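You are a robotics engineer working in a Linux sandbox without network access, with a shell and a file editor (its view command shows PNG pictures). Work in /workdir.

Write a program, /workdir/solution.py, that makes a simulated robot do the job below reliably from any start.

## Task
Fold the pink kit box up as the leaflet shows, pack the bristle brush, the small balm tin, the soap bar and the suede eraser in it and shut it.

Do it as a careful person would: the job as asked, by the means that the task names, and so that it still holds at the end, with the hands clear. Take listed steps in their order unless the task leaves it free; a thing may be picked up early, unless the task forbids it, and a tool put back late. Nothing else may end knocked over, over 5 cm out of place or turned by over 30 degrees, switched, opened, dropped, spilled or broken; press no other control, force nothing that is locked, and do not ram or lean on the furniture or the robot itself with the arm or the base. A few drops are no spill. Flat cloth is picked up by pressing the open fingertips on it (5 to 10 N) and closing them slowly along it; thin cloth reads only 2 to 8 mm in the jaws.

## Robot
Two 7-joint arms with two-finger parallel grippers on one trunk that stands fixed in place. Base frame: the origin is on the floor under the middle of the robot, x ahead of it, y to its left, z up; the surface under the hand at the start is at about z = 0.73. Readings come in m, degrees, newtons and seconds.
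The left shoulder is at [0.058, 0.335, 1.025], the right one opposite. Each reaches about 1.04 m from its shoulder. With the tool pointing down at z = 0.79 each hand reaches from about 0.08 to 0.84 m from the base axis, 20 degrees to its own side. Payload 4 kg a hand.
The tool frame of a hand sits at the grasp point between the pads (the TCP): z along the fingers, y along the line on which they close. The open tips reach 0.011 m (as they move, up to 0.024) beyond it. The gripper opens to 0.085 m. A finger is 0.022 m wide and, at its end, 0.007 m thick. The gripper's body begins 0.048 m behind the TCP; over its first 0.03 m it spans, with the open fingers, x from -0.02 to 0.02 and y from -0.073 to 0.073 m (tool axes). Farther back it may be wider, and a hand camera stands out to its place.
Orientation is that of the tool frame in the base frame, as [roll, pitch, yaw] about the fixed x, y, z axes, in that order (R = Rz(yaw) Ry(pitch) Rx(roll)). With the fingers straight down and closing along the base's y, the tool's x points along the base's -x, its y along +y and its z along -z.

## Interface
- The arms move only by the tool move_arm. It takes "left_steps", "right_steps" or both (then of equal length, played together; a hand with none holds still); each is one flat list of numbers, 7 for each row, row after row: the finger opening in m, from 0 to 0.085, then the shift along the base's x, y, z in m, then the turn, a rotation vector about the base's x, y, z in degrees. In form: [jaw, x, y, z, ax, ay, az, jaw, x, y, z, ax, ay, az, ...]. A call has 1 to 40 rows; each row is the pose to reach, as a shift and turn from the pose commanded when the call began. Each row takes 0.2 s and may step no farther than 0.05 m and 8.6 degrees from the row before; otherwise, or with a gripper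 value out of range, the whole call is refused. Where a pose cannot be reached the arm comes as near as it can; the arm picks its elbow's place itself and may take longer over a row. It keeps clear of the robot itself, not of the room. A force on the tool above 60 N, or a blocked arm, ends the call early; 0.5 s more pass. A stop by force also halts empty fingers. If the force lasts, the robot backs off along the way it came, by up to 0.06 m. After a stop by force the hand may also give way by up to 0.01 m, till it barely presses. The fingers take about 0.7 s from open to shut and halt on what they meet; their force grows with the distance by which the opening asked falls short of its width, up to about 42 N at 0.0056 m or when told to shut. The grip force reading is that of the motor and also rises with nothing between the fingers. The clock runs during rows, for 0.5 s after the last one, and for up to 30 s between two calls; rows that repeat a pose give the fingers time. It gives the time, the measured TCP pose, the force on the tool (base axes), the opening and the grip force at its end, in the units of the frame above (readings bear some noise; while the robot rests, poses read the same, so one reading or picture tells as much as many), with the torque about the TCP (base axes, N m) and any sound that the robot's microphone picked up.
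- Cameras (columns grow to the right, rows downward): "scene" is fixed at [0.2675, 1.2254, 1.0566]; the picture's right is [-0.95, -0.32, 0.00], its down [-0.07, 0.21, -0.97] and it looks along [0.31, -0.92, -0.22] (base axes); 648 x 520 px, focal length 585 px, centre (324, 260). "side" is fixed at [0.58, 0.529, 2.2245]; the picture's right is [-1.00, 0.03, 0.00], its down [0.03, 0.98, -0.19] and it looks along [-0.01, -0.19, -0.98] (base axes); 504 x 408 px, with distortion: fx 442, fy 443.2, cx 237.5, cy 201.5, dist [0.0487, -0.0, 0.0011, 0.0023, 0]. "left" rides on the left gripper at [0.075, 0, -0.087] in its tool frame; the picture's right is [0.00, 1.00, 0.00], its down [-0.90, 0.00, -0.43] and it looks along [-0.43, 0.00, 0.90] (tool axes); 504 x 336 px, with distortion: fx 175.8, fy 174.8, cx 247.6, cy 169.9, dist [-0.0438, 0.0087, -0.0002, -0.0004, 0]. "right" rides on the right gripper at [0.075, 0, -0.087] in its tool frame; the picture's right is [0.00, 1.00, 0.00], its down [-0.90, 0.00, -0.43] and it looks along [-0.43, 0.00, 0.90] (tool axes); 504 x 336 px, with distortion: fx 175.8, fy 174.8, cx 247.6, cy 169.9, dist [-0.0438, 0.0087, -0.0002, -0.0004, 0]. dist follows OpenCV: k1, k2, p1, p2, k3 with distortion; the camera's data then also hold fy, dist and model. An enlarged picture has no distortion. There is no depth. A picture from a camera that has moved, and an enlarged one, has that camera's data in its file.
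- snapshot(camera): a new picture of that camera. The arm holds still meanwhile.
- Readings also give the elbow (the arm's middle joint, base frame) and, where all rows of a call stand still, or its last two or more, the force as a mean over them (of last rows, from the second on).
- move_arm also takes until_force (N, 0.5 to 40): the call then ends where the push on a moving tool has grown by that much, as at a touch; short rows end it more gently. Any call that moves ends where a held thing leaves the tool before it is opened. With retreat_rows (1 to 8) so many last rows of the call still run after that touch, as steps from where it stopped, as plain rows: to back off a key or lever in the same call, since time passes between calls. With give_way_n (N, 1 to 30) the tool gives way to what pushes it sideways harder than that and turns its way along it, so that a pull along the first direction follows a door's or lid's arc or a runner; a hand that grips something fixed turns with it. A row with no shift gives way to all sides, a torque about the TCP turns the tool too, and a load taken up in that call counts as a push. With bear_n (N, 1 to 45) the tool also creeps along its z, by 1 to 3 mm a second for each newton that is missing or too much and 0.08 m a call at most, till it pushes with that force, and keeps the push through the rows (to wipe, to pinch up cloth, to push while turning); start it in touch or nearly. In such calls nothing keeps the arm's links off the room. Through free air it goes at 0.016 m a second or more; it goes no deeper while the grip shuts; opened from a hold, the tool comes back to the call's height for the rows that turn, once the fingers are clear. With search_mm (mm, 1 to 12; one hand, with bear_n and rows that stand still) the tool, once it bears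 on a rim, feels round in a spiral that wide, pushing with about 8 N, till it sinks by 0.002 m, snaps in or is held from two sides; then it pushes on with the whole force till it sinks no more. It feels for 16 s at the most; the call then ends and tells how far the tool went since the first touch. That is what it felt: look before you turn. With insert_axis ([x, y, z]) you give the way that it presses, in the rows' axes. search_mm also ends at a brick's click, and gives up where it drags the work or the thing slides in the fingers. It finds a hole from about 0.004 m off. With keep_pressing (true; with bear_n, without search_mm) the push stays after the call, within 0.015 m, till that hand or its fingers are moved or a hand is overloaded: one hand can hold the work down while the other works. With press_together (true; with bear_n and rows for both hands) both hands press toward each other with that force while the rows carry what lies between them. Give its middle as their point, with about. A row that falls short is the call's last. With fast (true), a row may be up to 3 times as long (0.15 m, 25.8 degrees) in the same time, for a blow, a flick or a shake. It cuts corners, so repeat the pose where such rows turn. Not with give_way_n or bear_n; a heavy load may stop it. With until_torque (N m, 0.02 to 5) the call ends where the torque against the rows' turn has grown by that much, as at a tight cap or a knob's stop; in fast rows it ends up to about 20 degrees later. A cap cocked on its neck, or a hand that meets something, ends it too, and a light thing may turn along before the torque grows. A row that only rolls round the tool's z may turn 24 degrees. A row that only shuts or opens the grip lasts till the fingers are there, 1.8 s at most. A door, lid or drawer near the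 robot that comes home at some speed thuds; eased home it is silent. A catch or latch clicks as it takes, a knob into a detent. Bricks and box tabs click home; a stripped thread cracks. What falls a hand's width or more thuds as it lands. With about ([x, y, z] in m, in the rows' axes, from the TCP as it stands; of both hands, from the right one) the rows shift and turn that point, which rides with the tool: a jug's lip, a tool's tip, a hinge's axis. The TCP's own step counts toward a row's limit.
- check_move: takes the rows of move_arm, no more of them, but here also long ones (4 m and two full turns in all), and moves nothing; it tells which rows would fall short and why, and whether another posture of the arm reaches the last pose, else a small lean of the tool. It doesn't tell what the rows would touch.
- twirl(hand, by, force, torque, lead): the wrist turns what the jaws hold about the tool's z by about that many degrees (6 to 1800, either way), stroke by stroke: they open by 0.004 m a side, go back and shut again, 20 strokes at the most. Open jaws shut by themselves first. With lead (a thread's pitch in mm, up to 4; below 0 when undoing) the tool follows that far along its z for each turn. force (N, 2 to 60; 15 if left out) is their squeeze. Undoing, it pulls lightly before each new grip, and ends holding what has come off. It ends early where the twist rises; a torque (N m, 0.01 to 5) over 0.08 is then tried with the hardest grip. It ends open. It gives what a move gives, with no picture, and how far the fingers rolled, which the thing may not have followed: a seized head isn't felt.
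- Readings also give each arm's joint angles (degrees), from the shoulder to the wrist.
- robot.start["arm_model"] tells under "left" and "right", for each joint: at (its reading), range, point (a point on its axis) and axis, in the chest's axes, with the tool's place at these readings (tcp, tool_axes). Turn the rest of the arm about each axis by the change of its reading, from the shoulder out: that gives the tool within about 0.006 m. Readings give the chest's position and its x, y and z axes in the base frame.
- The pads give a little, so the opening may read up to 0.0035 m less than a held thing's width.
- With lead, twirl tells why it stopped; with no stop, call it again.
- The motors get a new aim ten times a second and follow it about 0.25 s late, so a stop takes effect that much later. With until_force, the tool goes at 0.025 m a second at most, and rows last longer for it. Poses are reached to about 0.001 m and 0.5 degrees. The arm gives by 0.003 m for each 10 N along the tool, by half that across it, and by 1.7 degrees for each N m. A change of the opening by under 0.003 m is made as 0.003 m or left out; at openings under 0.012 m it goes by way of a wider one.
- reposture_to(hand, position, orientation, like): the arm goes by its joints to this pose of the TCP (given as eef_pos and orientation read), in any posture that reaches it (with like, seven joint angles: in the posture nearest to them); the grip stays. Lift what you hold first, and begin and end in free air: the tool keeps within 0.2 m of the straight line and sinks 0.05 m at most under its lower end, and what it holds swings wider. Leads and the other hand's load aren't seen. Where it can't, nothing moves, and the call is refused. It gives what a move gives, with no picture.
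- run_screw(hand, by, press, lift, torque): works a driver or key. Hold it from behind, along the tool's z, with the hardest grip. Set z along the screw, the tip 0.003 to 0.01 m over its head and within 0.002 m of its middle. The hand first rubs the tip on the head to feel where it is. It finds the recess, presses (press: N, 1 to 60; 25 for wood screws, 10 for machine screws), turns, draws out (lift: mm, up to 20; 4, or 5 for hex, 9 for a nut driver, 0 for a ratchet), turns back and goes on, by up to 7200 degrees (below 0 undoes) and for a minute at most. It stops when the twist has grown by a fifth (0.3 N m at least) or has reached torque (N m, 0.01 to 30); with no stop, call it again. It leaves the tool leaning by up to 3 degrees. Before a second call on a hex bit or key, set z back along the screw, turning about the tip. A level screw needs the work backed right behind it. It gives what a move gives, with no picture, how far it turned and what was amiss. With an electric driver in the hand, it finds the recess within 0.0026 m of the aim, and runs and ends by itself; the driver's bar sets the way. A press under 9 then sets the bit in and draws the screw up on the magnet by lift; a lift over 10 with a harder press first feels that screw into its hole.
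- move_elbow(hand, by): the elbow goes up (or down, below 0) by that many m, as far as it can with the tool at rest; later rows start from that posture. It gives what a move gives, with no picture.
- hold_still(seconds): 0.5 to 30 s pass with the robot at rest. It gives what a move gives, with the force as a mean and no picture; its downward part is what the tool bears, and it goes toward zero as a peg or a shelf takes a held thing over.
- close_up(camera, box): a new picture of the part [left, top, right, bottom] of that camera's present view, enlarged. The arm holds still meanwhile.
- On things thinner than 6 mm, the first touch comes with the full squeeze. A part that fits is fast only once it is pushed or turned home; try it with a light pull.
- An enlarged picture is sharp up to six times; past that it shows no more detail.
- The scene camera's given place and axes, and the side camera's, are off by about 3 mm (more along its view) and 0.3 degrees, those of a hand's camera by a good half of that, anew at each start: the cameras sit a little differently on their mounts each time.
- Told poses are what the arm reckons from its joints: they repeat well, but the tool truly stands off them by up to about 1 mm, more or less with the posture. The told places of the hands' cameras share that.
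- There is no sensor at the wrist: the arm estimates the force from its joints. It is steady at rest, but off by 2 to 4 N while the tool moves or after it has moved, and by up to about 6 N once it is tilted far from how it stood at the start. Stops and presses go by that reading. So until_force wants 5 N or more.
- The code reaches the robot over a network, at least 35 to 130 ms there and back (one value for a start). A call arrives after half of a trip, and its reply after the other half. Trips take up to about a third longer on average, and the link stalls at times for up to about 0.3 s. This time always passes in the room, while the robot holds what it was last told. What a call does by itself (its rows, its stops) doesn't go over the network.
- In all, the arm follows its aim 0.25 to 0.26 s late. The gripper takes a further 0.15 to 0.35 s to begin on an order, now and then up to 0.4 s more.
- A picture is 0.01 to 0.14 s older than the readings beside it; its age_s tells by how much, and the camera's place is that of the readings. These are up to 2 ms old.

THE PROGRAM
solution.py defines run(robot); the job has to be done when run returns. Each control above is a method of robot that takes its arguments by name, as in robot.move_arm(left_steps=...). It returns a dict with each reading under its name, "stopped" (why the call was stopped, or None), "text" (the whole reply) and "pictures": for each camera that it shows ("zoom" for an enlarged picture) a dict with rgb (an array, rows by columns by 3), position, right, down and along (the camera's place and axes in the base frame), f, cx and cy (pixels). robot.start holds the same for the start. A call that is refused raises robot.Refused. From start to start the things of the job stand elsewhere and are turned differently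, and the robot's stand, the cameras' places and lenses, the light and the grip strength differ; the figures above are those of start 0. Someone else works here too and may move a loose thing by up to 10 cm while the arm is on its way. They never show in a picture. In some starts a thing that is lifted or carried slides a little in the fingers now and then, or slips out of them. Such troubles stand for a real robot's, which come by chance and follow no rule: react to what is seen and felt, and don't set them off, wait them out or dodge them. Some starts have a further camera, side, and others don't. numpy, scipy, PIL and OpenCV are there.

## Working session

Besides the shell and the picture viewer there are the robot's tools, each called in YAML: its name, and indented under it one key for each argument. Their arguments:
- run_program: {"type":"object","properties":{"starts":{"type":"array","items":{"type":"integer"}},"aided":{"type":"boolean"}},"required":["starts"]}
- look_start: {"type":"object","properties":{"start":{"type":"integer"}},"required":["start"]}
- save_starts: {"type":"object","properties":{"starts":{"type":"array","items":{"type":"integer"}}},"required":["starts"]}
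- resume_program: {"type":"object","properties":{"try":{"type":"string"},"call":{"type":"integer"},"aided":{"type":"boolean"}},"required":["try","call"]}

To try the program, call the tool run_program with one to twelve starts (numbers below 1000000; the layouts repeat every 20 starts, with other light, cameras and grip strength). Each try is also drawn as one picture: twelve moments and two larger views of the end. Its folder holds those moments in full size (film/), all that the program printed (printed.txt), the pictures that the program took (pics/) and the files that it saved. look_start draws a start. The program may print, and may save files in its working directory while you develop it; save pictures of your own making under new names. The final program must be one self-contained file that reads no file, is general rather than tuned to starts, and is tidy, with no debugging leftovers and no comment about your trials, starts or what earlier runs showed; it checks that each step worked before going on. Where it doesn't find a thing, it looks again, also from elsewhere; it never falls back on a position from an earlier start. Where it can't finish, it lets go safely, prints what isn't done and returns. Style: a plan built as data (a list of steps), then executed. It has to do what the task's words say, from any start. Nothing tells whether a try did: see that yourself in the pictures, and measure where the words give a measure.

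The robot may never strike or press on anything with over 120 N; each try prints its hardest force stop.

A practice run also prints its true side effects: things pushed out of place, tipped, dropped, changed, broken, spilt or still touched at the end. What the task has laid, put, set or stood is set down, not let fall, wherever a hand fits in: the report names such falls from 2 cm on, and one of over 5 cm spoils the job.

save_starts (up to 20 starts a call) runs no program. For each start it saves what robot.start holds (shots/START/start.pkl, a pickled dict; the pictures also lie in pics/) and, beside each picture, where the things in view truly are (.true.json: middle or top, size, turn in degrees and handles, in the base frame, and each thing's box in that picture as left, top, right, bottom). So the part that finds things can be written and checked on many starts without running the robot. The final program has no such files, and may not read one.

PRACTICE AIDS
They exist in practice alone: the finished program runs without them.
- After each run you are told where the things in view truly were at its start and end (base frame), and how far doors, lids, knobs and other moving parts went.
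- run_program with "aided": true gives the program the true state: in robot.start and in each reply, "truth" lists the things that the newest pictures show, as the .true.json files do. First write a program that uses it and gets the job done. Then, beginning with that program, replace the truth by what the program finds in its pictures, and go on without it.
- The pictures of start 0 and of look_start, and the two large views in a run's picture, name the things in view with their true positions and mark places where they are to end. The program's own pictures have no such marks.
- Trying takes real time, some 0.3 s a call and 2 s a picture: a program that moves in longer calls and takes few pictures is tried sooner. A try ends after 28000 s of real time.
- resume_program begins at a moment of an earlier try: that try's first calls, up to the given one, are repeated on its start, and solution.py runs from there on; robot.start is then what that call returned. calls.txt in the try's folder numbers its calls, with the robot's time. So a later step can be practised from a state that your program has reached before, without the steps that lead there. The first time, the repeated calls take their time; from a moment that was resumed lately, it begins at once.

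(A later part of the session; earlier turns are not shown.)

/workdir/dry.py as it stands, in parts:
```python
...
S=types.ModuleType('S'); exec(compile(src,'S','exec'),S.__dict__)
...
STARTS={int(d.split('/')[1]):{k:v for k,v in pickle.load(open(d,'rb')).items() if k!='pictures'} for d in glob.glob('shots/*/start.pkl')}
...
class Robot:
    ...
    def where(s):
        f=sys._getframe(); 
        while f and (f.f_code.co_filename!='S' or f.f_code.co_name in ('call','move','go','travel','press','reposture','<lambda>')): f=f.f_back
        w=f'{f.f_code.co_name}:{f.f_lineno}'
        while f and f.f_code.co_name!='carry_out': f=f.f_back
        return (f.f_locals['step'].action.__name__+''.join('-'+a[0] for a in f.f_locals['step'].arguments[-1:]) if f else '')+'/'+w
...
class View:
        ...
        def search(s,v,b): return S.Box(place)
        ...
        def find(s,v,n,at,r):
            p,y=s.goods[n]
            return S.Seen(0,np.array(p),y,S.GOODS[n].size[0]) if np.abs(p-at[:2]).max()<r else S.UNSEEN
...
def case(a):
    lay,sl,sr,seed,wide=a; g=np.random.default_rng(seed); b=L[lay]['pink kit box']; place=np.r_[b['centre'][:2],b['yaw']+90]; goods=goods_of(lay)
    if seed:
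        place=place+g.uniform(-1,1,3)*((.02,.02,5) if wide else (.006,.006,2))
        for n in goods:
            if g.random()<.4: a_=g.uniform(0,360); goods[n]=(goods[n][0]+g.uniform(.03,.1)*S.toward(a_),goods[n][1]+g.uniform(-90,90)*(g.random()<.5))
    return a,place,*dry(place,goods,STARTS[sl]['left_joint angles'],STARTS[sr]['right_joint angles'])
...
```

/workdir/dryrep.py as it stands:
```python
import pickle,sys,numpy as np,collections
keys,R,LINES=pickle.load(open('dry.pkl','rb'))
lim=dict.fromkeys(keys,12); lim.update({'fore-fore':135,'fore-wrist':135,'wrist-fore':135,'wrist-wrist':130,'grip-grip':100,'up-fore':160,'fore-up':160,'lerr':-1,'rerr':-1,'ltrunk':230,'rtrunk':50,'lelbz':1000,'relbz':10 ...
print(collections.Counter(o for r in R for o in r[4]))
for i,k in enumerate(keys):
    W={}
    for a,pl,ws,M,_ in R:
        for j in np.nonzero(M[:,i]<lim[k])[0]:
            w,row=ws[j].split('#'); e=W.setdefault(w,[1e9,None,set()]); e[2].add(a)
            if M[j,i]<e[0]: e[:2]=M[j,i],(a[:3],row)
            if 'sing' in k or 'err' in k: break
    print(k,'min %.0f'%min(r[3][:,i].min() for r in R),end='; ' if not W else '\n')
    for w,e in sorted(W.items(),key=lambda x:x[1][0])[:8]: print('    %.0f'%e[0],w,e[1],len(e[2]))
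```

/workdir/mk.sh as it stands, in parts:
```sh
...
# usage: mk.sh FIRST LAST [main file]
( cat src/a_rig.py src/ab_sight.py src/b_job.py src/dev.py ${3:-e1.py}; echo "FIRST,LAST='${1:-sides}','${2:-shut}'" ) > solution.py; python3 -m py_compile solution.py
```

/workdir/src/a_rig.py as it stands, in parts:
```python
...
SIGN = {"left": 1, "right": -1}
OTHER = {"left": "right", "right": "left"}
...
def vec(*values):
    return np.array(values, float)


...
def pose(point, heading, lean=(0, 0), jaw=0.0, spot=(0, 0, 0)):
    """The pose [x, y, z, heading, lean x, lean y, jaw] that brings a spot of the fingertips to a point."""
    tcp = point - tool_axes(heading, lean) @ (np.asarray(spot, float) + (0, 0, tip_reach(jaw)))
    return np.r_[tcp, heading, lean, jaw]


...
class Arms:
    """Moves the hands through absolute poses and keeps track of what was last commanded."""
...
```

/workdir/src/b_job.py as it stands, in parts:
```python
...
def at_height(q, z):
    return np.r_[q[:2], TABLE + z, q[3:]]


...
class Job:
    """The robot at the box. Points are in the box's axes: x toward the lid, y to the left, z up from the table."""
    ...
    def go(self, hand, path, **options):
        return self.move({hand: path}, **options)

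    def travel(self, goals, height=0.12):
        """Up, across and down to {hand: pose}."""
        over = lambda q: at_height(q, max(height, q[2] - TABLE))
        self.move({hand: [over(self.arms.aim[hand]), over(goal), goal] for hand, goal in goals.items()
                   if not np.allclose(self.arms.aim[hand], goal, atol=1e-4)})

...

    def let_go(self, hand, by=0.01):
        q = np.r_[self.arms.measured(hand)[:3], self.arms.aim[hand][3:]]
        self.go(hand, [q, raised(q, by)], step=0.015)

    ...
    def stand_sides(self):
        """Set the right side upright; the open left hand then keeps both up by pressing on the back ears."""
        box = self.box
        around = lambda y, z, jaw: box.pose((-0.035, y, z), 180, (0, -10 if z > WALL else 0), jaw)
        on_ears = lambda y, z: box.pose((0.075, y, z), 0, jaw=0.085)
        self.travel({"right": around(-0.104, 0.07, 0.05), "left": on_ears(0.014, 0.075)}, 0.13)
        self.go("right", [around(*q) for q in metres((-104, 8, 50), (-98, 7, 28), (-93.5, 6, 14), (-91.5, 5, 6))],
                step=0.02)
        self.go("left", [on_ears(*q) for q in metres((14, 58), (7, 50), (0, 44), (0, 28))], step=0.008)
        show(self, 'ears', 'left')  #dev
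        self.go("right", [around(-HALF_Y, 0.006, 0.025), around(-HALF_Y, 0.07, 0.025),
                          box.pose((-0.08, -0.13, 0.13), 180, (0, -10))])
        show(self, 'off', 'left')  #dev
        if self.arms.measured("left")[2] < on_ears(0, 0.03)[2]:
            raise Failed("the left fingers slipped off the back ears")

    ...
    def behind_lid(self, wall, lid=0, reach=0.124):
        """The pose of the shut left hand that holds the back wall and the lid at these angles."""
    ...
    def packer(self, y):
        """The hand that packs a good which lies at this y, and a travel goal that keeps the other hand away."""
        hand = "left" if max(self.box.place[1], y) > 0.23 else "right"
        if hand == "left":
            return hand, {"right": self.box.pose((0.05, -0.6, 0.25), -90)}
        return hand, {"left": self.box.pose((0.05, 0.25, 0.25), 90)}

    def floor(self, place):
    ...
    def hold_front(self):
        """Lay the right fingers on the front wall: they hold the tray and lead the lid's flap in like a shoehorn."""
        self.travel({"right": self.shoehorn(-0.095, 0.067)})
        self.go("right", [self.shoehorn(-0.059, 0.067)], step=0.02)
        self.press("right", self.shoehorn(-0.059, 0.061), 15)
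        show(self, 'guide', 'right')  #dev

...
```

run_program:
  starts: [6,14,229,207,201]
  aided: true

```text
start 6: the program ran to its end; ended at 633 s after 344 calls; force stops 0; side effects: none; picture: runs/093_start6/film.png
truly, at the start (base frame, m): pink kit box middle [0.485, 0.055, 0.731], turned -90.0 degrees; bristle brush middle [0.555, -0.26, 0.749], turned -90.0 degrees; pink kit box inside top [0.487, 0.055, 0.733], turned -90.0 degrees; small balm tin middle [0.48, -0.195, 0.748], turned -90.0 degrees; soap bar middle [0.475, -0.288, 0.748], turned -86.0 degrees; suede eraser middle [0.402, -0.23, 0.747], turned -95.0 degrees; pink kit box back wall middle [0.587, 0.055, 0.731], turned to -0.0 degrees (shut 90.0, open 0.0); pink kit box left side middle [0.485, 0.171, 0.731], turned to 0.0 degrees (shut 90.0, open 0.0); pink kit box left back ear middle [0.586, 0.171, 0.731], turned to 0.0 degrees (shut 90.0, open 0.0); pink kit box front wall middle [0.384, 0.055, 0.731], turned to -0.0 degrees (shut 90.0, open 0.0); pink kit box lid middle [0.683, 0.055, 0.731], turned to 0.0 degrees (shut 90.0, open 0.0); pink kit box left lid wing middle [0.686, 0.161, 0.731], turned to 0.0 degrees (shut 90.0, open 0.0); pink kit box left front ear middle [0.383, 0.171, 0.731], turned to -0.0 degrees (shut 90.0, open 0.0); pink kit box right side middle [0.485, -0.061, 0.731], turned to 0.0 degrees (shut 90.0, open 0.0); pink kit box right back ear middle [0.586, -0.061, 0.731], turned to 0.0 degrees (shut 90.0, open 0.0); pink kit box wall top middle [0.356, 0.055, 0.731], turned to -0.0 degrees (shut 90.0, open 0.0)
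truly, at the end (base frame, m): pink kit box middle [0.404, 0.046, 0.731], turned -89.0 degrees; bristle brush middle [0.435, 0.078, 0.743], turned -89.0 degrees; pink kit box inside top [0.406, 0.046, 0.733], turned -89.0 degrees; small balm tin middle [0.38, 0.083, 0.742], turned -91.0 degrees; soap bar middle [0.384, 0.004, 0.742], turned -89.0 degrees; suede eraser middle [0.438, -0.001, 0.741], turned -89.0 degrees; pink kit box left lid wing middle [0.406, 0.134, 0.758], turned to 87.8 degrees (shut 90.0, open 0.0); pink kit box right lid wing middle [0.408, -0.041, 0.758], turned to 87.8 degrees (shut 90.0, open 0.0); pink kit box right back ear middle [0.479, -0.017, 0.756], turned to 89.6 degrees (shut 90.0, open 0.0); pink kit box left back ear middle [0.477, 0.111, 0.756], turned to 89.6 degrees (shut 90.0, open 0.0); pink kit box left side middle [0.403, 0.138, 0.756], turned to 89.5 degrees (shut 90.0, open 0.0); pink kit box right side middle [0.405, -0.045, 0.756], turned to 89.5 degrees (shut 90.0, open 0.0); pink kit box lid middle [0.409, 0.046, 0.777], turned to 92.7 degrees (shut 90.0, open 0.0); pink kit box back wall middle [0.481, 0.047, 0.756], turned to 89.9 degrees (shut 90.0, open 0.0); pink kit box wall top middle [0.331, 0.045, 0.781], turned to 86.0 degrees (shut 90.0, open 0.0); pink kit box left front ear middle [0.33, 0.108, 0.756], turned to 89.6 degrees (shut 90.0, open 0.0)
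truly, parts that move: pink kit box back wall turns from 90 (shut) to 0 (open) degrees: -0 at the start, -1.8 to 90.6 on the way, 89.9 at the end; pink kit box left side turns from 90 (shut) to 0 (open) degrees: 0 at the start, 0 to 136.5 on the way, 89.5 at the end; pink kit box left back ear turns from 90 (shut) to 0 (open) degrees: 0 at the start, -3.5 to 172 on the way, 89.6 at the end; pink kit box front wall turns from 90 (shut) to 0 (open) degrees: -0 at the start, -0.1 to 90.7 on the way, 89.4 at the end; pink kit box lid turns from 90 (shut) to 0 (open) degrees: 0 at the start, 0 to 92.7 on the way, 92.7 at the end; pink kit box left lid wing turns from 90 (shut) to 0 (open) degrees: 0 at the start, 0 to 93.9 on the way, 87.8 at the end; pink kit box left front ear turns from 90 (shut) to 0 (open) degrees: -0 at the start, -3.5 to 171.8 on the way, 89.6 at the end; pink kit box right side turns from 90 (shut) to 0 (open) degrees: 0 at the start, 0 to 137.3 on the way, 89.5 at the end
The box is folded, packed and shut.

start 14: the program ran to its end; ended at 630 s after 346 calls; force stops 0; side effects: none; picture: runs/093_start14/film.png
truly, at the start (base frame, m): pink kit box middle [0.458, 0.115, 0.731], turned -85.0 degrees; bristle brush middle [0.505, -0.21, 0.749], turned -90.0 degrees; pink kit box inside top [0.459, 0.116, 0.733], turned -85.0 degrees; small balm tin middle [0.43, -0.145, 0.748], turned -90.0 degrees; soap bar middle [0.425, -0.238, 0.748], turned -86.0 degrees; suede eraser middle [0.352, -0.18, 0.747], turned -95.0 degrees; pink kit box right side middle [0.467, 0.0, 0.731], turned to 0.0 degrees (shut 90.0, open 0.0); pink kit box right front ear middle [0.365, -0.009, 0.731], turned to -0.0 degrees (shut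 90.0, open 0.0); pink kit box front wall middle [0.357, 0.107, 0.731], turned to -0.0 degrees (shut 90.0, open 0.0); pink kit box right back ear middle [0.568, 0.008, 0.731], turned to 0.0 degrees (shut 90.0, open 0.0); pink kit box back wall middle [0.559, 0.124, 0.731], turned to -0.0 degrees (shut 90.0, open 0.0); pink kit box wall top middle [0.329, 0.105, 0.731], turned to -0.0 degrees (shut 90.0, open 0.0); pink kit box inner wall middle [0.302, 0.102, 0.731], turned to 0.0 degrees (shut 90.0, open 0.0); pink kit box left side middle [0.448, 0.231, 0.731], turned to 0.0 degrees (shut 90.0, open 0.0); pink kit box left front ear middle [0.346, 0.223, 0.731], turned to -0.0 degrees (shut 90.0, open 0.0); pink kit box left back ear middle [0.548, 0.239, 0.731], turned to 0.0 degrees (shut 90.0, open 0.0)
truly, at the end (base frame, m): pink kit box middle [0.381, 0.109, 0.731], turned -85.0 degrees; bristle brush middle [0.409, 0.145, 0.743], turned -86.0 degrees; pink kit box inside top [0.383, 0.109, 0.733], turned -85.0 degrees; small balm tin middle [0.354, 0.144, 0.742], turned -91.0 degrees; soap bar middle [0.363, 0.067, 0.742], turned -85.0 degrees; suede eraser middle [0.417, 0.066, 0.741], turned -85.0 degrees; pink kit box left lid wing middle [0.376, 0.196, 0.758], turned to 87.8 degrees (shut 90.0, open 0.0); pink kit box right lid wing middle [0.391, 0.022, 0.758], turned to 87.8 degrees (shut 90.0, open 0.0); pink kit box left back ear middle [0.449, 0.179, 0.756], turned to 89.7 degrees (shut 90.0, open 0.0); pink kit box right back ear middle [0.46, 0.051, 0.756], turned to 89.7 degrees (shut 90.0, open 0.0); pink kit box left side middle [0.374, 0.2, 0.756], turned to 89.5 degrees (shut 90.0, open 0.0); pink kit box right side middle [0.389, 0.017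, 0.756], turned to 89.5 degrees (shut 90.0, open 0.0); pink kit box lid middle [0.386, 0.109, 0.777], turned to 92.4 degrees (shut 90.0, open 0.0); pink kit box back wall middle [0.457, 0.115, 0.756], turned to 90.2 degrees (shut 90.0, open 0.0); pink kit box wall top middle [0.308, 0.103, 0.781], turned to 85.9 degrees (shut 90.0, open 0.0); pink kit box left front ear middle [0.303, 0.165, 0.756], turned to 89.6 degrees (shut 90.0, open 0.0)
truly, parts that move: pink kit box right side turns from 90 (shut) to 0 (open) degrees: 0 at the start, 0 to 137.2 on the way, 89.5 at the end; pink kit box right front ear turns from 90 (shut) to 0 (open) degrees: -0 at the start, -4.7 to 171.4 on the way, 89.9 at the end; pink kit box front wall turns from 90 (shut) to 0 (open) degrees: -0 at the start, -0.1 to 90.7 on the way, 89.4 at the end; pink kit box right back ear turns from 90 (shut) to 0 (open) degrees: 0 at the start, -4.6 to 172 on the way, 89.7 at the end; pink kit box back wall turns from 90 (shut) to 0 (open) degrees: -0 at the start, -2.3 to 90.6 on the way, 90.2 at the end; pink kit box wall top turns from 90 (shut) to 0 (open) degrees: -0 at the start, -0 to 87.3 on the way, 85.9 at the end; pink kit box inner wall turns from 90 (shut) to 0 (open) degrees: 0 at the start, 0 to 137.3 on the way, 93.3 at the end; pink kit box left side turns from 90 (shut) to 0 (open) degrees: 0 at the start, 0 to 136.9 on the way, 89.5 at the end
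The box is folded, packed and shut.

start 229: the program ran to its end; ended at 646 s after 349 calls; force stops 0; side effects: none; picture: runs/093_start229/film.png
truly, at the start (base frame, m): pink kit box middle [0.561, 0.262, 0.731], turned -92.0 degrees; bristle brush middle [0.605, -0.06, 0.749], turned -90.0 degrees; pink kit box inside top [0.563, 0.262, 0.733], turned -92.0 degrees; small balm tin middle [0.53, 0.005, 0.748], turned -90.0 degrees; soap bar middle [0.525, -0.088, 0.748], turned -86.0 degrees; suede eraser middle [0.452, -0.03, 0.747], turned -95.0 degrees; goods board middle [0.53, -0.04, 0.734], turned -90.0 degrees; pink kit box front wall middle [0.46, 0.266, 0.731], turned to -0.0 degrees (shut 90.0, open 0.0); pink kit box wall top middle [0.432, 0.267, 0.731], turned to -0.0 degrees (shut 90.0, open 0.0); pink kit box right front ear middle [0.455, 0.15, 0.731], turned to -0.0 degrees (shut 90.0, open 0.0); pink kit box inner wall middle [0.405, 0.268, 0.731], turned to 0.0 degrees (shut 90.0, open 0.0); pink kit box right side middle [0.557, 0.146, 0.731], turned to 0.0 degrees (shut 90.0, open 0.0); pink kit box left front ear middle [0.463, 0.382, 0.731], turned to -0.0 degrees (shut 90.0, open 0.0); pink kit box left side middle [0.565, 0.378, 0.731], turned to 0.0 degrees (shut 90.0, open 0.0); pink kit box back wall middle [0.663, 0.259, 0.731], turned to -0.0 degrees (shut 90.0, open 0.0); pink kit box right back ear middle [0.658, 0.143, 0.731], turned to 0.0 degrees (shut 90.0, open 0.0)
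truly, at the end (base frame, m): pink kit box middle [0.438, 0.269, 0.731], turned -90.0 degrees; bristle brush middle [0.469, 0.302, 0.743], turned -90.0 degrees; pink kit box inside top [0.439, 0.269, 0.733], turned -90.0 degrees; soap bar middle [0.418, 0.227, 0.742], turned -89.0 degrees; suede eraser middle [0.47, 0.222, 0.741], turned -90.0 degrees; pink kit box right lid wing middle [0.442, 0.181, 0.758], turned to 87.8 degrees (shut 90.0, open 0.0); pink kit box left lid wing middle [0.44, 0.357, 0.758], turned to 87.8 degrees (shut 90.0, open 0.0); pink kit box right back ear middle [0.512, 0.205, 0.756], turned to 89.6 degrees (shut 90.0, open 0.0); pink kit box left back ear middle [0.511, 0.334, 0.756], turned to 89.6 degrees (shut 90.0, open 0.0); pink kit box lid middle [0.443, 0.269, 0.777], turned to 93.2 degrees (shut 90.0, open 0.0); pink kit box right side middle [0.438, 0.177, 0.756], turned to 89.5 degrees (shut 90.0, open 0.0); pink kit box left side middle [0.437, 0.361, 0.756], turned to 89.5 degrees (shut 90.0, open 0.0); pink kit box back wall middle [0.515, 0.269, 0.756], turned to 89.4 degrees (shut 90.0, open 0.0); pink kit box wall top middle [0.364, 0.268, 0.781], turned to 86.1 degrees (shut 90.0, open 0.0); pink kit box right front ear middle [0.365, 0.206, 0.756], turned to 89.6 degrees (shut 90.0, open 0.0); pink kit box left front ear middle [0.364, 0.331, 0.756], turned to 89.6 degrees (shut 90.0, open 0.0)
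truly, parts that move: pink kit box front wall turns from 90 (shut) to 0 (open) degrees: -0 at the start, -0.1 to 90.7 on the way, 89.4 at the end; pink kit box wall top turns from 90 (shut) to 0 (open) degrees: -0 at the start, -0 to 87.5 on the way, 86.1 at the end; pink kit box right front ear turns from 90 (shut) to 0 (open) degrees: -0 at the start, -5.7 to 171.7 on the way, 89.6 at the end; pink kit box inner wall turns from 90 (shut) to 0 (open) degrees: 0 at the start, 0 to 137.4 on the way, 93 at the end; pink kit box right side turns from 90 (shut) to 0 (open) degrees: 0 at the start, 0 to 137.8 on the way, 89.5 at the end; pink kit box left front ear turns from 90 (shut) to 0 (open) degrees: -0 at the start, -2.6 to 172 on the way, 89.6 at the end; pink kit box left side turns from 90 (shut) to 0 (open) degrees: 0 at the start, 0 to 136 on the way, 89.5 at the end; pink kit box back wall turns from 90 (shut) to 0 (open) degrees: -0 at the start, -3.1 to 90.6 on the way, 89.4 at the end
The box is folded, packed and shut.

start 207: the program ran to its end; ended at 665 s after 349 calls; force stops 0; side effects: none; picture: runs/093_start207/film.png
truly, at the start (base frame, m): pink kit box middle [0.567, 0.167, 0.731], turned -91.0 degrees; bristle brush middle [0.605, -0.16, 0.749], turned -90.0 degrees; pink kit box inside top [0.569, 0.167, 0.733], turned -91.0 degrees; small balm tin middle [0.53, -0.095, 0.748], turned -90.0 degrees; soap bar middle [0.525, -0.188, 0.748], turned -86.0 degrees; suede eraser middle [0.452, -0.13, 0.747], turned -95.0 degrees; pink kit box front wall middle [0.466, 0.169, 0.731], turned to -0.0 degrees (shut 90.0, open 0.0); pink kit box wall top middle [0.438, 0.169, 0.731], turned to -0.0 degrees (shut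 90.0, open 0.0); pink kit box inner wall middle [0.411, 0.169, 0.731], turned to 0.0 degrees (shut 90.0, open 0.0); pink kit box left front ear middle [0.466, 0.285, 0.731], turned to -0.0 degrees (shut 90.0, open 0.0); pink kit box left side middle [0.569, 0.284, 0.731], turned to 0.0 degrees (shut 90.0, open 0.0); pink kit box right front ear middle [0.463, 0.053, 0.731], turned to -0.0 degrees (shut 90.0, open 0.0); pink kit box right side middle [0.566, 0.051, 0.731], turned to 0.0 degrees (shut 90.0, open 0.0); goods board middle [0.53, -0.14, 0.734], turned -90.0 degrees; pink kit box back wall middle [0.669, 0.166, 0.731], turned to -0.0 degrees (shut 90.0, open 0.0); pink kit box left back ear middle [0.67, 0.282, 0.731], turned to 0.0 degrees (shut 90.0, open 0.0)
truly, at the end (base frame, m): pink kit box middle [0.439, 0.176, 0.731], turned -91.0 degrees; bristle brush middle [0.47, 0.208, 0.743], turned -91.0 degrees; pink kit box inside top [0.441, 0.176, 0.733], turned -91.0 degrees; small balm tin middle [0.416, 0.214, 0.742], turned -91.0 degrees; soap bar middle [0.417, 0.139, 0.742], turned -92.0 degrees; suede eraser middle [0.469, 0.129, 0.741], turned -91.0 degrees; pink kit box right lid wing middle [0.44, 0.088, 0.758], turned to 87.8 degrees (shut 90.0, open 0.0); pink kit box left lid wing middle [0.444, 0.263, 0.758], turned to 87.8 degrees (shut 90.0, open 0.0); pink kit box left back ear middle [0.514, 0.238, 0.756], turned to 89.6 degrees (shut 90.0, open 0.0); pink kit box lid middle [0.444, 0.176, 0.777], turned to 93.2 degrees (shut 90.0, open 0.0); pink kit box right side middle [0.437, 0.084, 0.756], turned to 89.5 degrees (shut 90.0, open 0.0); pink kit box left side middle [0.441, 0.268, 0.756], turned to 89.5 degrees (shut 90.0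, open 0.0); pink kit box back wall middle [0.516, 0.174, 0.756], turned to 89.4 degrees (shut 90.0, open 0.0); pink kit box wall top middle [0.365, 0.178, 0.781], turned to 85.9 degrees (shut 90.0, open 0.0); pink kit box left front ear middle [0.367, 0.24, 0.756], turned to 89.6 degrees (shut 90.0, open 0.0); pink kit box inner wall middle [0.369, 0.178, 0.757], turned to 93.3 degrees (shut 90.0, open 0.0)
truly, parts that move: pink kit box front wall turns from 90 (shut) to 0 (open) degrees: -0 at the start, -0.1 to 90.7 on the way, 89.4 at the end; pink kit box wall top turns from 90 (shut) to 0 (open) degrees: -0 at the start, -0 to 87.3 on the way, 85.9 at the end; pink kit box inner wall turns from 90 (shut) to 0 (open) degrees: 0 at the start, 0 to 137.3 on the way, 93.3 at the end; pink kit box left front ear turns from 90 (shut) to 0 (open) degrees: -0 at the start, -3.8 to 171.4 on the way, 89.6 at the end; pink kit box left side turns from 90 (shut) to 0 (open) degrees: 0 at the start, 0 to 136.7 on the way, 89.5 at the end; pink kit box right front ear turns from 90 (shut) to 0 (open) degrees: -0 at the start, -3.9 to 172 on the way, 89.9 at the end; pink kit box right side turns from 90 (shut) to 0 (open) degrees: 0 at the start, 0 to 136.8 on the way, 89.5 at the end; pink kit box back wall turns from 90 (shut) to 0 (open) degrees: -0 at the start, -1.8 to 90.5 on the way, 89.4 at the end
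The box is folded, packed and shut.

start 201: the program ran to its end; ended at 628 s after 340 calls; force stops 0; side effects: none; picture: runs/093_start201/film.png
truly, at the start (base frame, m): pink kit box middle [0.435, 0.155, 0.731], turned -90.0 degrees; bristle brush middle [0.505, -0.16, 0.749], turned -90.0 degrees; pink kit box inside top [0.437, 0.155, 0.733], turned -90.0 degrees; small balm tin middle [0.43, -0.095, 0.748], turned -90.0 degrees; soap bar middle [0.425, -0.188, 0.748], turned -86.0 degrees; suede eraser middle [0.352, -0.13, 0.747], turned -95.0 degrees; pink kit box left back ear middle [0.536, 0.271, 0.731], turned to 0.0 degrees (shut 90.0, open 0.0); pink kit box left side middle [0.435, 0.271, 0.731], turned to 0.0 degrees (shut 90.0, open 0.0); goods board middle [0.43, -0.14, 0.734], turned -90.0 degrees; pink kit box back wall middle [0.537, 0.155, 0.731], turned to -0.0 degrees (shut 90.0, open 0.0); pink kit box left lid wing middle [0.636, 0.261, 0.731], turned to 0.0 degrees (shut 90.0, open 0.0); pink kit box left front ear middle [0.333, 0.271, 0.731], turned to -0.0 degrees (shut 90.0, open 0.0); pink kit box lid middle [0.633, 0.155, 0.731], turned to 0.0 degrees (shut 90.0, open 0.0); pink kit box front wall middle [0.334, 0.155, 0.731], turned to -0.0 degrees (shut 90.0, open 0.0); pink kit box wall top middle [0.306, 0.155, 0.731], turned to -0.0 degrees (shut 90.0, open 0.0); pink kit box right back ear middle [0.536, 0.039, 0.731], turned to 0.0 degrees (shut 90.0, open 0.0)
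truly, at the end (base frame, m): pink kit box middle [0.353, 0.154, 0.731], turned -91.0 degrees; bristle brush middle [0.384, 0.187, 0.743], turned -90.0 degrees; pink kit box inside top [0.355, 0.154, 0.733], turned -91.0 degrees; small balm tin middle [0.331, 0.191, 0.742], turned -92.0 degrees; soap bar middle [0.332, 0.113, 0.742], turned -90.0 degrees; suede eraser middle [0.385, 0.108, 0.741], turned -90.0 degrees; pink kit box right lid wing middle [0.355, 0.066, 0.758], turned to 87.8 degrees (shut 90.0, open 0.0); pink kit box left lid wing middle [0.357, 0.242, 0.758], turned to 87.8 degrees (shut 90.0, open 0.0); pink kit box left back ear middle [0.428, 0.217, 0.756], turned to 89.8 degrees (shut 90.0, open 0.0); pink kit box right back ear middle [0.426, 0.089, 0.756], turned to 89.8 degrees (shut 90.0, open 0.0); pink kit box right side middle [0.352, 0.062, 0.756], turned to 89.5 degrees (shut 90.0, open 0.0); pink kit box left side middle [0.355, 0.246, 0.756], turned to 89.5 degrees (shut 90.0, open 0.0); pink kit box lid middle [0.358, 0.154, 0.777], turned to 92.3 degrees (shut 90.0, open 0.0); pink kit box back wall middle [0.43, 0.153, 0.756], turned to 90.3 degrees (shut 90.0, open 0.0); pink kit box wall top middle [0.28, 0.155, 0.781], turned to 87.6 degrees (shut 90.0, open 0.0); pink kit box left front ear middle [0.281, 0.217, 0.756], turned to 89.6 degrees (shut 90.0, open 0.0)
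truly, parts that move: pink kit box left back ear turns from 90 (shut) to 0 (open) degrees: 0 at the start, -4.9 to 172 on the way, 89.8 at the end; pink kit box left side turns from 90 (shut) to 0 (open) degrees: 0 at the start, 0 to 137.3 on the way, 89.5 at the end; pink kit box back wall turns from 90 (shut) to 0 (open) degrees: -0 at the start, -2 to 90.6 on the way, 90.3 at the end; pink kit box left lid wing turns from 90 (shut) to 0 (open) degrees: 0 at the start, 0 to 94.8 on the way, 87.8 at the end; pink kit box left front ear turns from 90 (shut) to 0 (open) degrees: -0 at the start, -4.9 to 171.8 on the way, 89.6 at the end; pink kit box lid turns from 90 (shut) to 0 (open) degrees: 0 at the start, 0 to 92.3 on the way, 92.3 at the end; pink kit box front wall turns from 90 (shut) to 0 (open) degrees: -0 at the start, -0 to 90.7 on the way, 89.4 at the end; pink kit box wall top turns from 90 (shut) to 0 (open) degrees: -0 at the start, -0 to 88.9 on the way, 87.6 at the end
The box is folded, packed and shut.
```

```bash
cd /workdir && python3 - <<'E'
p='src/b_job.py'; s=open(p).read()
old='''        box = self.box
        behind = self.behind_lid(min(28, box.angle["back wall"])) + vec(0.008, 0, 0, 0, 0, 0, 0)
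        self.travel({"left": at_height(behind, 0.22)}, 0.22)
        self.hold_front()
        self.go("left", [behind])
'''
new='''        box = self.box
        self.travel(self.parked("left"))
        self.hold_front()
        self.travel({"left": self.behind_lid(min(28, box.angle["back wall"])) + vec(0.008, 0, 0, 0, 0, 0, 0)}, 0.22)
'''
assert old in s; s=s.replace(old,new)
old='''        if hand == "left":
            return hand, {"right": self.box.pose((0.05, -0.6, 0.25), -90)}
        return hand, {"left": self.box.pose((0.05, 0.25, 0.25), 90)}
'''
new='''        return hand, self.parked(OTHER[hand])
'''
assert old in s; s=s.replace(old,new)
old='''    def let_go(self, hand, by=0.01):'''
new='''    def parked(self, hand):
        """A travel goal that keeps this hand out of the other one's way."""
        return {hand: self.box.pose((0.05, 0.25 if hand == "left" else -0.6, 0.25), 90 * SIGN[hand])}

    def let_go(self, hand, by=0.01):'''
s=s.replace(old,new)
s=s.replace("and a travel goal that keeps the other hand away.","and the travel goal of the other hand.")
open(p,'w').write(s)
E
grep -h "REPOSTURE\|RESYNC\|STOP\|PRINT\|NOTE.*reach" runs/093_*/log.txt | cut -c1-150; export OMP_NUM_THREADS=1; python3 dry.py 144 3 1 && python3 dryrep.py
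```

```text
   REPOSTURE left [-6.4, 27.1, -10.1, 89.0, -11.5, 64.2, -87.8] [ 0.  -0.5 -0.   0.2  0.2 -0.1]
   REPOSTURE right [28.8, 38.4, -7.5, 68.9, -8.5, 64.7, -121.4] [ 0.1 -0.5 -0.1 -0.1 -0.   0. ]
   STOP 103 row 4 (left hand): the held thing left the tool; the commanded pose is now the measured on
   REPOSTURE right [32.8, 24.0, -2.8, 83.7, -13.2, 65.4, -115.0] [ 0.3  0.3  0.5  0.1  0.  -0.1]
   PRINT The box is folded, packed and shut.
   REPOSTURE left [-6.4, 27.1, -10.0, 89.1, -11.8, 64.2, -87.2] [-0.3 -0.2 -0.1 -0.1  0.1  0.1]
   REPOSTURE right [30.3, 38.1, -4.5, 69.0, -10.7, 64.8, -119.8] [ 0.3 -0.2  0.1 -0.  -0.1  0. ]
   REPOSTURE right [41.5, 23.3, 0.1, 84.7, -12.7, 62.7, -125.3] [ 0.3  0.2 -0.5 -0.1 -0.2  0.1]
   PRINT The box is folded, packed and shut.
   REPOSTURE left [-6.4, 26.9, -10.0, 89.2, -11.7, 64.0, -87.3] [ 0.   0.3  0.4 -0.1 -0.1  0. ]
   REPOSTURE right [30.6, 38.1, -4.2, 69.2, -10.8, 64.8, -119.8] [-0.3 -0.2 -0.5 -0.  -0.1  0.1]
   STOP 116 row 3 (right hand): the held thing left the tool; the commanded pose is now the measured o
   STOP 315 row 2 (right hand): the held thing left the tool; the commanded pose is now the measured o
   PRINT The box is folded, packed and shut.
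   REPOSTURE left [-6.2, 27.1, -9.9, 89.0, -11.4, 64.2, -87.8] [ 0.4  0.   0.1  0.1  0.1 -0.2]
   REPOSTURE right [29.9, 38.4, -5.4, 68.6, -9.9, 65.3, -120.5] [-0.2 -0.2 -0.1 -0.1  0.2  0.1]
   RESYNC right [ 2.4 -1.   0.1]
   RESYNC right [-2.6  0.8 -0. ]
   STOP 115 row 3 (right hand): the held thing left the tool; the commanded pose is now the measured o
   RESYNC left [ 0.9  0.4 -1.8]
   STOP 316 row 1 (right hand): the held thing left the tool; the commanded pose is now the measured o
   RESYNC right [ 0.1  1.9 -1.1]
   PRINT The box is folded, packed and shut.
   REPOSTURE left [-6.3, 27.0, -9.7, 89.1, -12.0, 64.1, -87.0] [ 0.4  0.6  0.2 -0.   0.1  0.2]
   REPOSTURE right [30.0, 38.3, -5.5, 68.6, -9.6, 65.2, -120.7] [ 0.3 -0.   0.1 -0.1 -0.   0.3]
   STOP 106 row 3 (left hand): the held thing left the tool; the commanded pose is now the measured on
   STOP 111 row 3 (right hand): the held thing left the tool; the commanded pose is now the measured o
   RESYNC left [ 0.9 -0.6 -2.1]
   REPOSTURE right [27.5, 21.5, 1.7, 87.4, -15.8, 65.5, -108.1] [ 0.3 -0.3 -0.1 -0.1 -0.1 -0.2]
   PRINT The box is folded, packed and shut.
Counter({'The box is folded, packed and shut.': 144})
fore-fore min 128
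    128 lock_front/stand_sides:751 ((9, 7, 15), '0') 12
    129 lock_front/stand_sides:750 ((9, 7, 15), '8') 12
fore-wrist min 128
    128 lock_front/stand_sides:751 ((9, 7, 15), '0') 12
    129 lock_front/stand_sides:750 ((9, 7, 15), '8') 12
wrist-fore min 143; wrist-wrist min 137; grip-grip min 102; up-fore min 160; fore-up min 254; lj1 min 102; lj2 min 48; lj3 min 97; lj4 min 4; lj5 min 110; lj6 min 19; lj7 min 14; lj6sing min 9; lj2sing min -0; lerr min -0; ltrunk min 283; lelbz min 1113; rj1 min 97; rj2 min 48; rj3 min 85; rj4 min 4
    4 pack-s/grip:1004 ((14, 13, 52), '8') 2
    4 pack-s/grip:1010 ((14, 13, 52), '0') 1
rj5 min 98; rj6 min 21; rj7 min 20; rj6sing min -12
    -2 raise_back/raise_back:868 ((6, 6, 13), '8') 94
    3 raise_back/raise_back:869 ((8, 112, 52), '0') 1
rj2sing min 5; rerr min -0; rtrunk min 119; relbz min 1111; 
```

```bash
cd /workdir && cat > dry2.py <<'E'
"""Dry run with injected stops and goods that are hard to find."""
import dry as D
from dry import *
_mv=Robot.move_arm; G=[None]
def mv(s,**a):
    w=s.where()
    if not re.search('view_from|back_off|find_blank|look_inside',w) and 'until_force' not in a and G[0].random()<0.03:
        n=len(next(v for k,v in a.items() if k.endswith('_steps')))//7; k=int(G[0].integers(1,n+1))
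        r=_mv(s,**{key:v[:7*k] for key,v in a.items() if key.endswith('_steps')}); r['stopped']='inj'; s.last=w; s.lastn=s.n; return r
    return _mv(s,**a)
Robot.move_arm=mv
_wh=Robot.where
def wh(s): return _wh(s)+(' after '+s.last.split(' ')[0].split('/')[1] if s.n-getattr(s,'lastn',-99)<5 else '')
Robot.where=wh
S.Arms.holds=lambda self,hand: sys._getframe(1).f_code.co_name!='back_off'
_sg=S.Job.sightings
def sg(self,name):
    if G[0].random()<.3: list(_sg(self,name))
    return _sg(self,name)
S.Job.sightings=sg
def c2(a):
    G[0]=np.random.default_rng(a[3]); return case(a)
if __name__=='__main__':
    from multiprocessing import Pool
    g=np.random.default_rng(int(sys.argv[2])); K=list(STARTS); lays=[9,6,7,14,1,0,8,18,2,12,5,15]
    cases=[(lays[i%len(lays)],int(g.choice(K)),int(g.choice(K)),int(g.integers(1,1e6)),int(sys.argv[3])) for i in range(int(sys.argv[1]))]
    with Pool(2) as p: R=p.map(c2,cases,1)
    keys=list(R[0][2][0][1])
    pickle.dump((keys,[(a,pl,[w for w,_ in rec],np.float32([list(m.values()) for _,m in rec]),[o[:40] for o in out if 'inj' not in o or 'Stopped' in o]) for a,pl,rec,out in R],LINES),open('dry.pkl','wb'))
E
export OMP_NUM_THREADS=1; time python3 dry2.py 240 4 0 && python3 dryrep.py
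```

```text
Counter({'The box is folded, packed and shut.': 240, 'pack the bristle brush: the bristle brus': 18, 'pack the small balm tin: the small balm ': 14, 'pack the suede eraser: the suede eraser ': 13, 'pack the soap bar: the soap bar is not i': 12})
fore-fore min 106
    106 press_home/view_from_sides:615 ((6, 269, 14), '1') 2
    125 press_home/press_home:813 after hold_front:1081 ((6, 269, 14), '13') 2
    125 press_home/let_go:587 ((6, 269, 14), '1') 1
    129 press_home/press_home:814 ((6, 269, 14), '0') 1
    129 lock_front/view_from_sides:615 after stand_sides:750 ((7, 6, 2), '0') 3
    130 lock_front/back_off:599 after stand_sides:750 ((7, 6, 2), '11') 3
    132 lock_front/stand_sides:751 ((9, 52, 112), '0') 19
    132 lock_front/stand_sides:750 ((9, 52, 112), '8') 19
fore-wrist min 129
    129 lock_front/view_from_sides:615 after stand_sides:750 ((7, 6, 2), '0') 3
    130 lock_front/back_off:599 after stand_sides:750 ((7, 6, 2), '11') 3
    132 lock_front/stand_sides:751 ((9, 52, 112), '0') 19
    132 lock_front/stand_sides:750 ((9, 52, 112), '8') 19
wrist-fore min 106
    106 press_home/view_from_sides:615 ((6, 269, 14), '2') 2
    129 press_home/press_home:813 after hold_front:1081 ((6, 269, 14), '13') 2
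    130 press_home/let_go:587 ((6, 269, 14), '1') 1
wrist-wrist min 115
    115 fold_flap/flip:700 ((7, 2, 2), '13') 1
    116 fold_flap/flip:701 ((7, 2, 2), '0') 1
    119 raise_back/view_from_sides:615 after raise_back:878 ((9, 2, 19), '0') 3
grip-grip min 82
    82 raise_back/view_from_sides:615 after raise_back:878 ((9, 2, 19), '0') 3
    88 fold_flap/flip:700 ((7, 2, 2), '13') 8
    88 fold_flap/flip:701 ((7, 2, 2), '0') 7
    93 raise_back/back_off:599 after raise_back:878 ((9, 2, 19), '11') 2
up-fore min 169; fore-up min 151
    151 press_home/press_home:813 after hold_front:1081 ((6, 269, 14), '13') 1
    151 press_home/let_go:587 ((6, 269, 14), '1') 1
    152 press_home/view_from_sides:615 ((6, 269, 14), '0') 1
    152 press_home/press_home:814 ((6, 269, 14), '0') 1
lj1 min 101; lj2 min 47; lj3 min 87; lj4 min 4; lj5 min 108; lj6 min 17; lj7 min 14; lj6sing min 12; lj2sing min -1; lerr min -0; ltrunk min 293; lelbz min 1106; rj1 min 47; rj2 min 23; rj3 min 37; rj4 min 4; rj5 min 58; rj6 min 0
    0 pack-s/view_from_sides:615 ((15, 1, 6), '2') 3
    0 pack-s/look_inside:913 ((15, 1, 6), '2') 3
    0 draw_near/draw_near:823 after press_home:813 ((15, 1, 6), '4') 1
    0 draw_near/draw_near:824 after press_home:813 ((15, 1, 6), '0') 1
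    0 draw_near/draw_near:825 ((15, 1, 6), '0') 2
    0 draw_near/view_from_sides:615 ((15, 1, 6), '0') 2
    0 tuck_back_ears/view_from_sides:615 ((15, 1, 6), '4') 2
    0 pack-b/follow:958 ((15, 1, 6), '3') 1
rj7 min 0
    0 pack-s/sightings:940 ((15, 1, 6), '0') 22
    0 lock_front/view_from_sides:615 after stand_sides:747 ((9, 10, 12), '7') 2
    0 lock_front/view_from_sides:615 after press_home:813 ((15, 1, 6), '22') 1
    0 draw_near/draw_near:823 after press_home:813 ((15, 1, 6), '0') 1
    0 tuck_back_ears/tuck_back_ears:839 ((15, 1, 6), '2') 1
    0 tuck_back_ears/tuck_back_ears:840 ((15, 1, 6), '0') 1
    0 tuck_back_ears/tuck_back_ears:841 ((15, 1, 6), '0') 1
    0 tuck_back_ears/tuck_back_ears:842 ((15, 1, 6), '0') 1
rj6sing min -11
    -1 raise_back/raise_back:868 ((6, 209, 112), '8') 103
    -0 raise_back/raise_back:868 after lift_edge:677 ((14, 209, 18), '9') 5
    -0 raise_back/raise_back:868 after lift_edge:683 ((1, 112, 269), '9') 9
    -0 raise_back/raise_back:868 after lift_edge:668 ((6, 6, 16), '8') 6
    -0 raise_back/raise_back:868 after let_go:587 ((15, 0, 13), '9') 2
    -0 raise_back/raise_back:868 after lift_edge:670 ((8, 229, 18), '10') 2
    0 raise_back/raise_back:868 after lift_edge:669 ((8, 132, 209), '10') 6
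    1 raise_back/raise_back:868 after lift_edge:687 ((12, 8, 7), '9') 4
rj2sing min 1; rerr min -3042
    -37 lock_front/view_from_sides:615 after press_home:813 ((15, 1, 6), '22') 1
    -25 lock_front/view_from_sides:615 after stand_sides:747 ((9, 10, 12), '7') 2
    -4 shut_lid/view_from_sides:615 after hold_front:1081 ((8, 229, 18), '17') 2
rtrunk min 2
    2 pack-s/sightings:940 ((1, 15, 132), '1') 1
    2 pack-s/look_inside:913 ((1, 15, 132), '12') 1
    4 lower_lid/view_from_sides:615 after hold_front:1083 ((1, 15, 132), '21') 1
    4 lower_lid/hold_front:1081 ((9, 10, 12), '37') 2
    6 pack-b/look_inside:913 ((1, 15, 132), '13') 1
    7 shut_lid/hold_front:1081 after hold_front:1083 ((1, 15, 132), '15') 1
    11 raise_back/raise_back:869 ((1, 15, 132), '0') 1
    11 raise_back/raise_back:871 ((1, 15, 132), '0') 1
relbz min 932
    932 pack-s/grip:1004 ((15, 1, 6), '10') 1
    936 lower_lid/lower_lid:1094 ((15, 1, 6), '30') 1
    936 lower_lid/lower_lid:1096 ((15, 1, 6), '0') 1
    936 lower_lid/back_off:599 after lower_lid:1096 ((15, 1, 6), '0') 1
    948 pack-s/grip:1010 ((15, 1, 6), '0') 1
    961 pack-s/carry:1031 ((15, 1, 6), '0') 1
    968 pack-s/grip:1003 ((15, 1, 6), '1') 1
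    975 raise_back/raise_back:869 ((15, 1, 6), '0') 2
real	5m31.203s
user	10m49.572s
sys	0m2.030s
```

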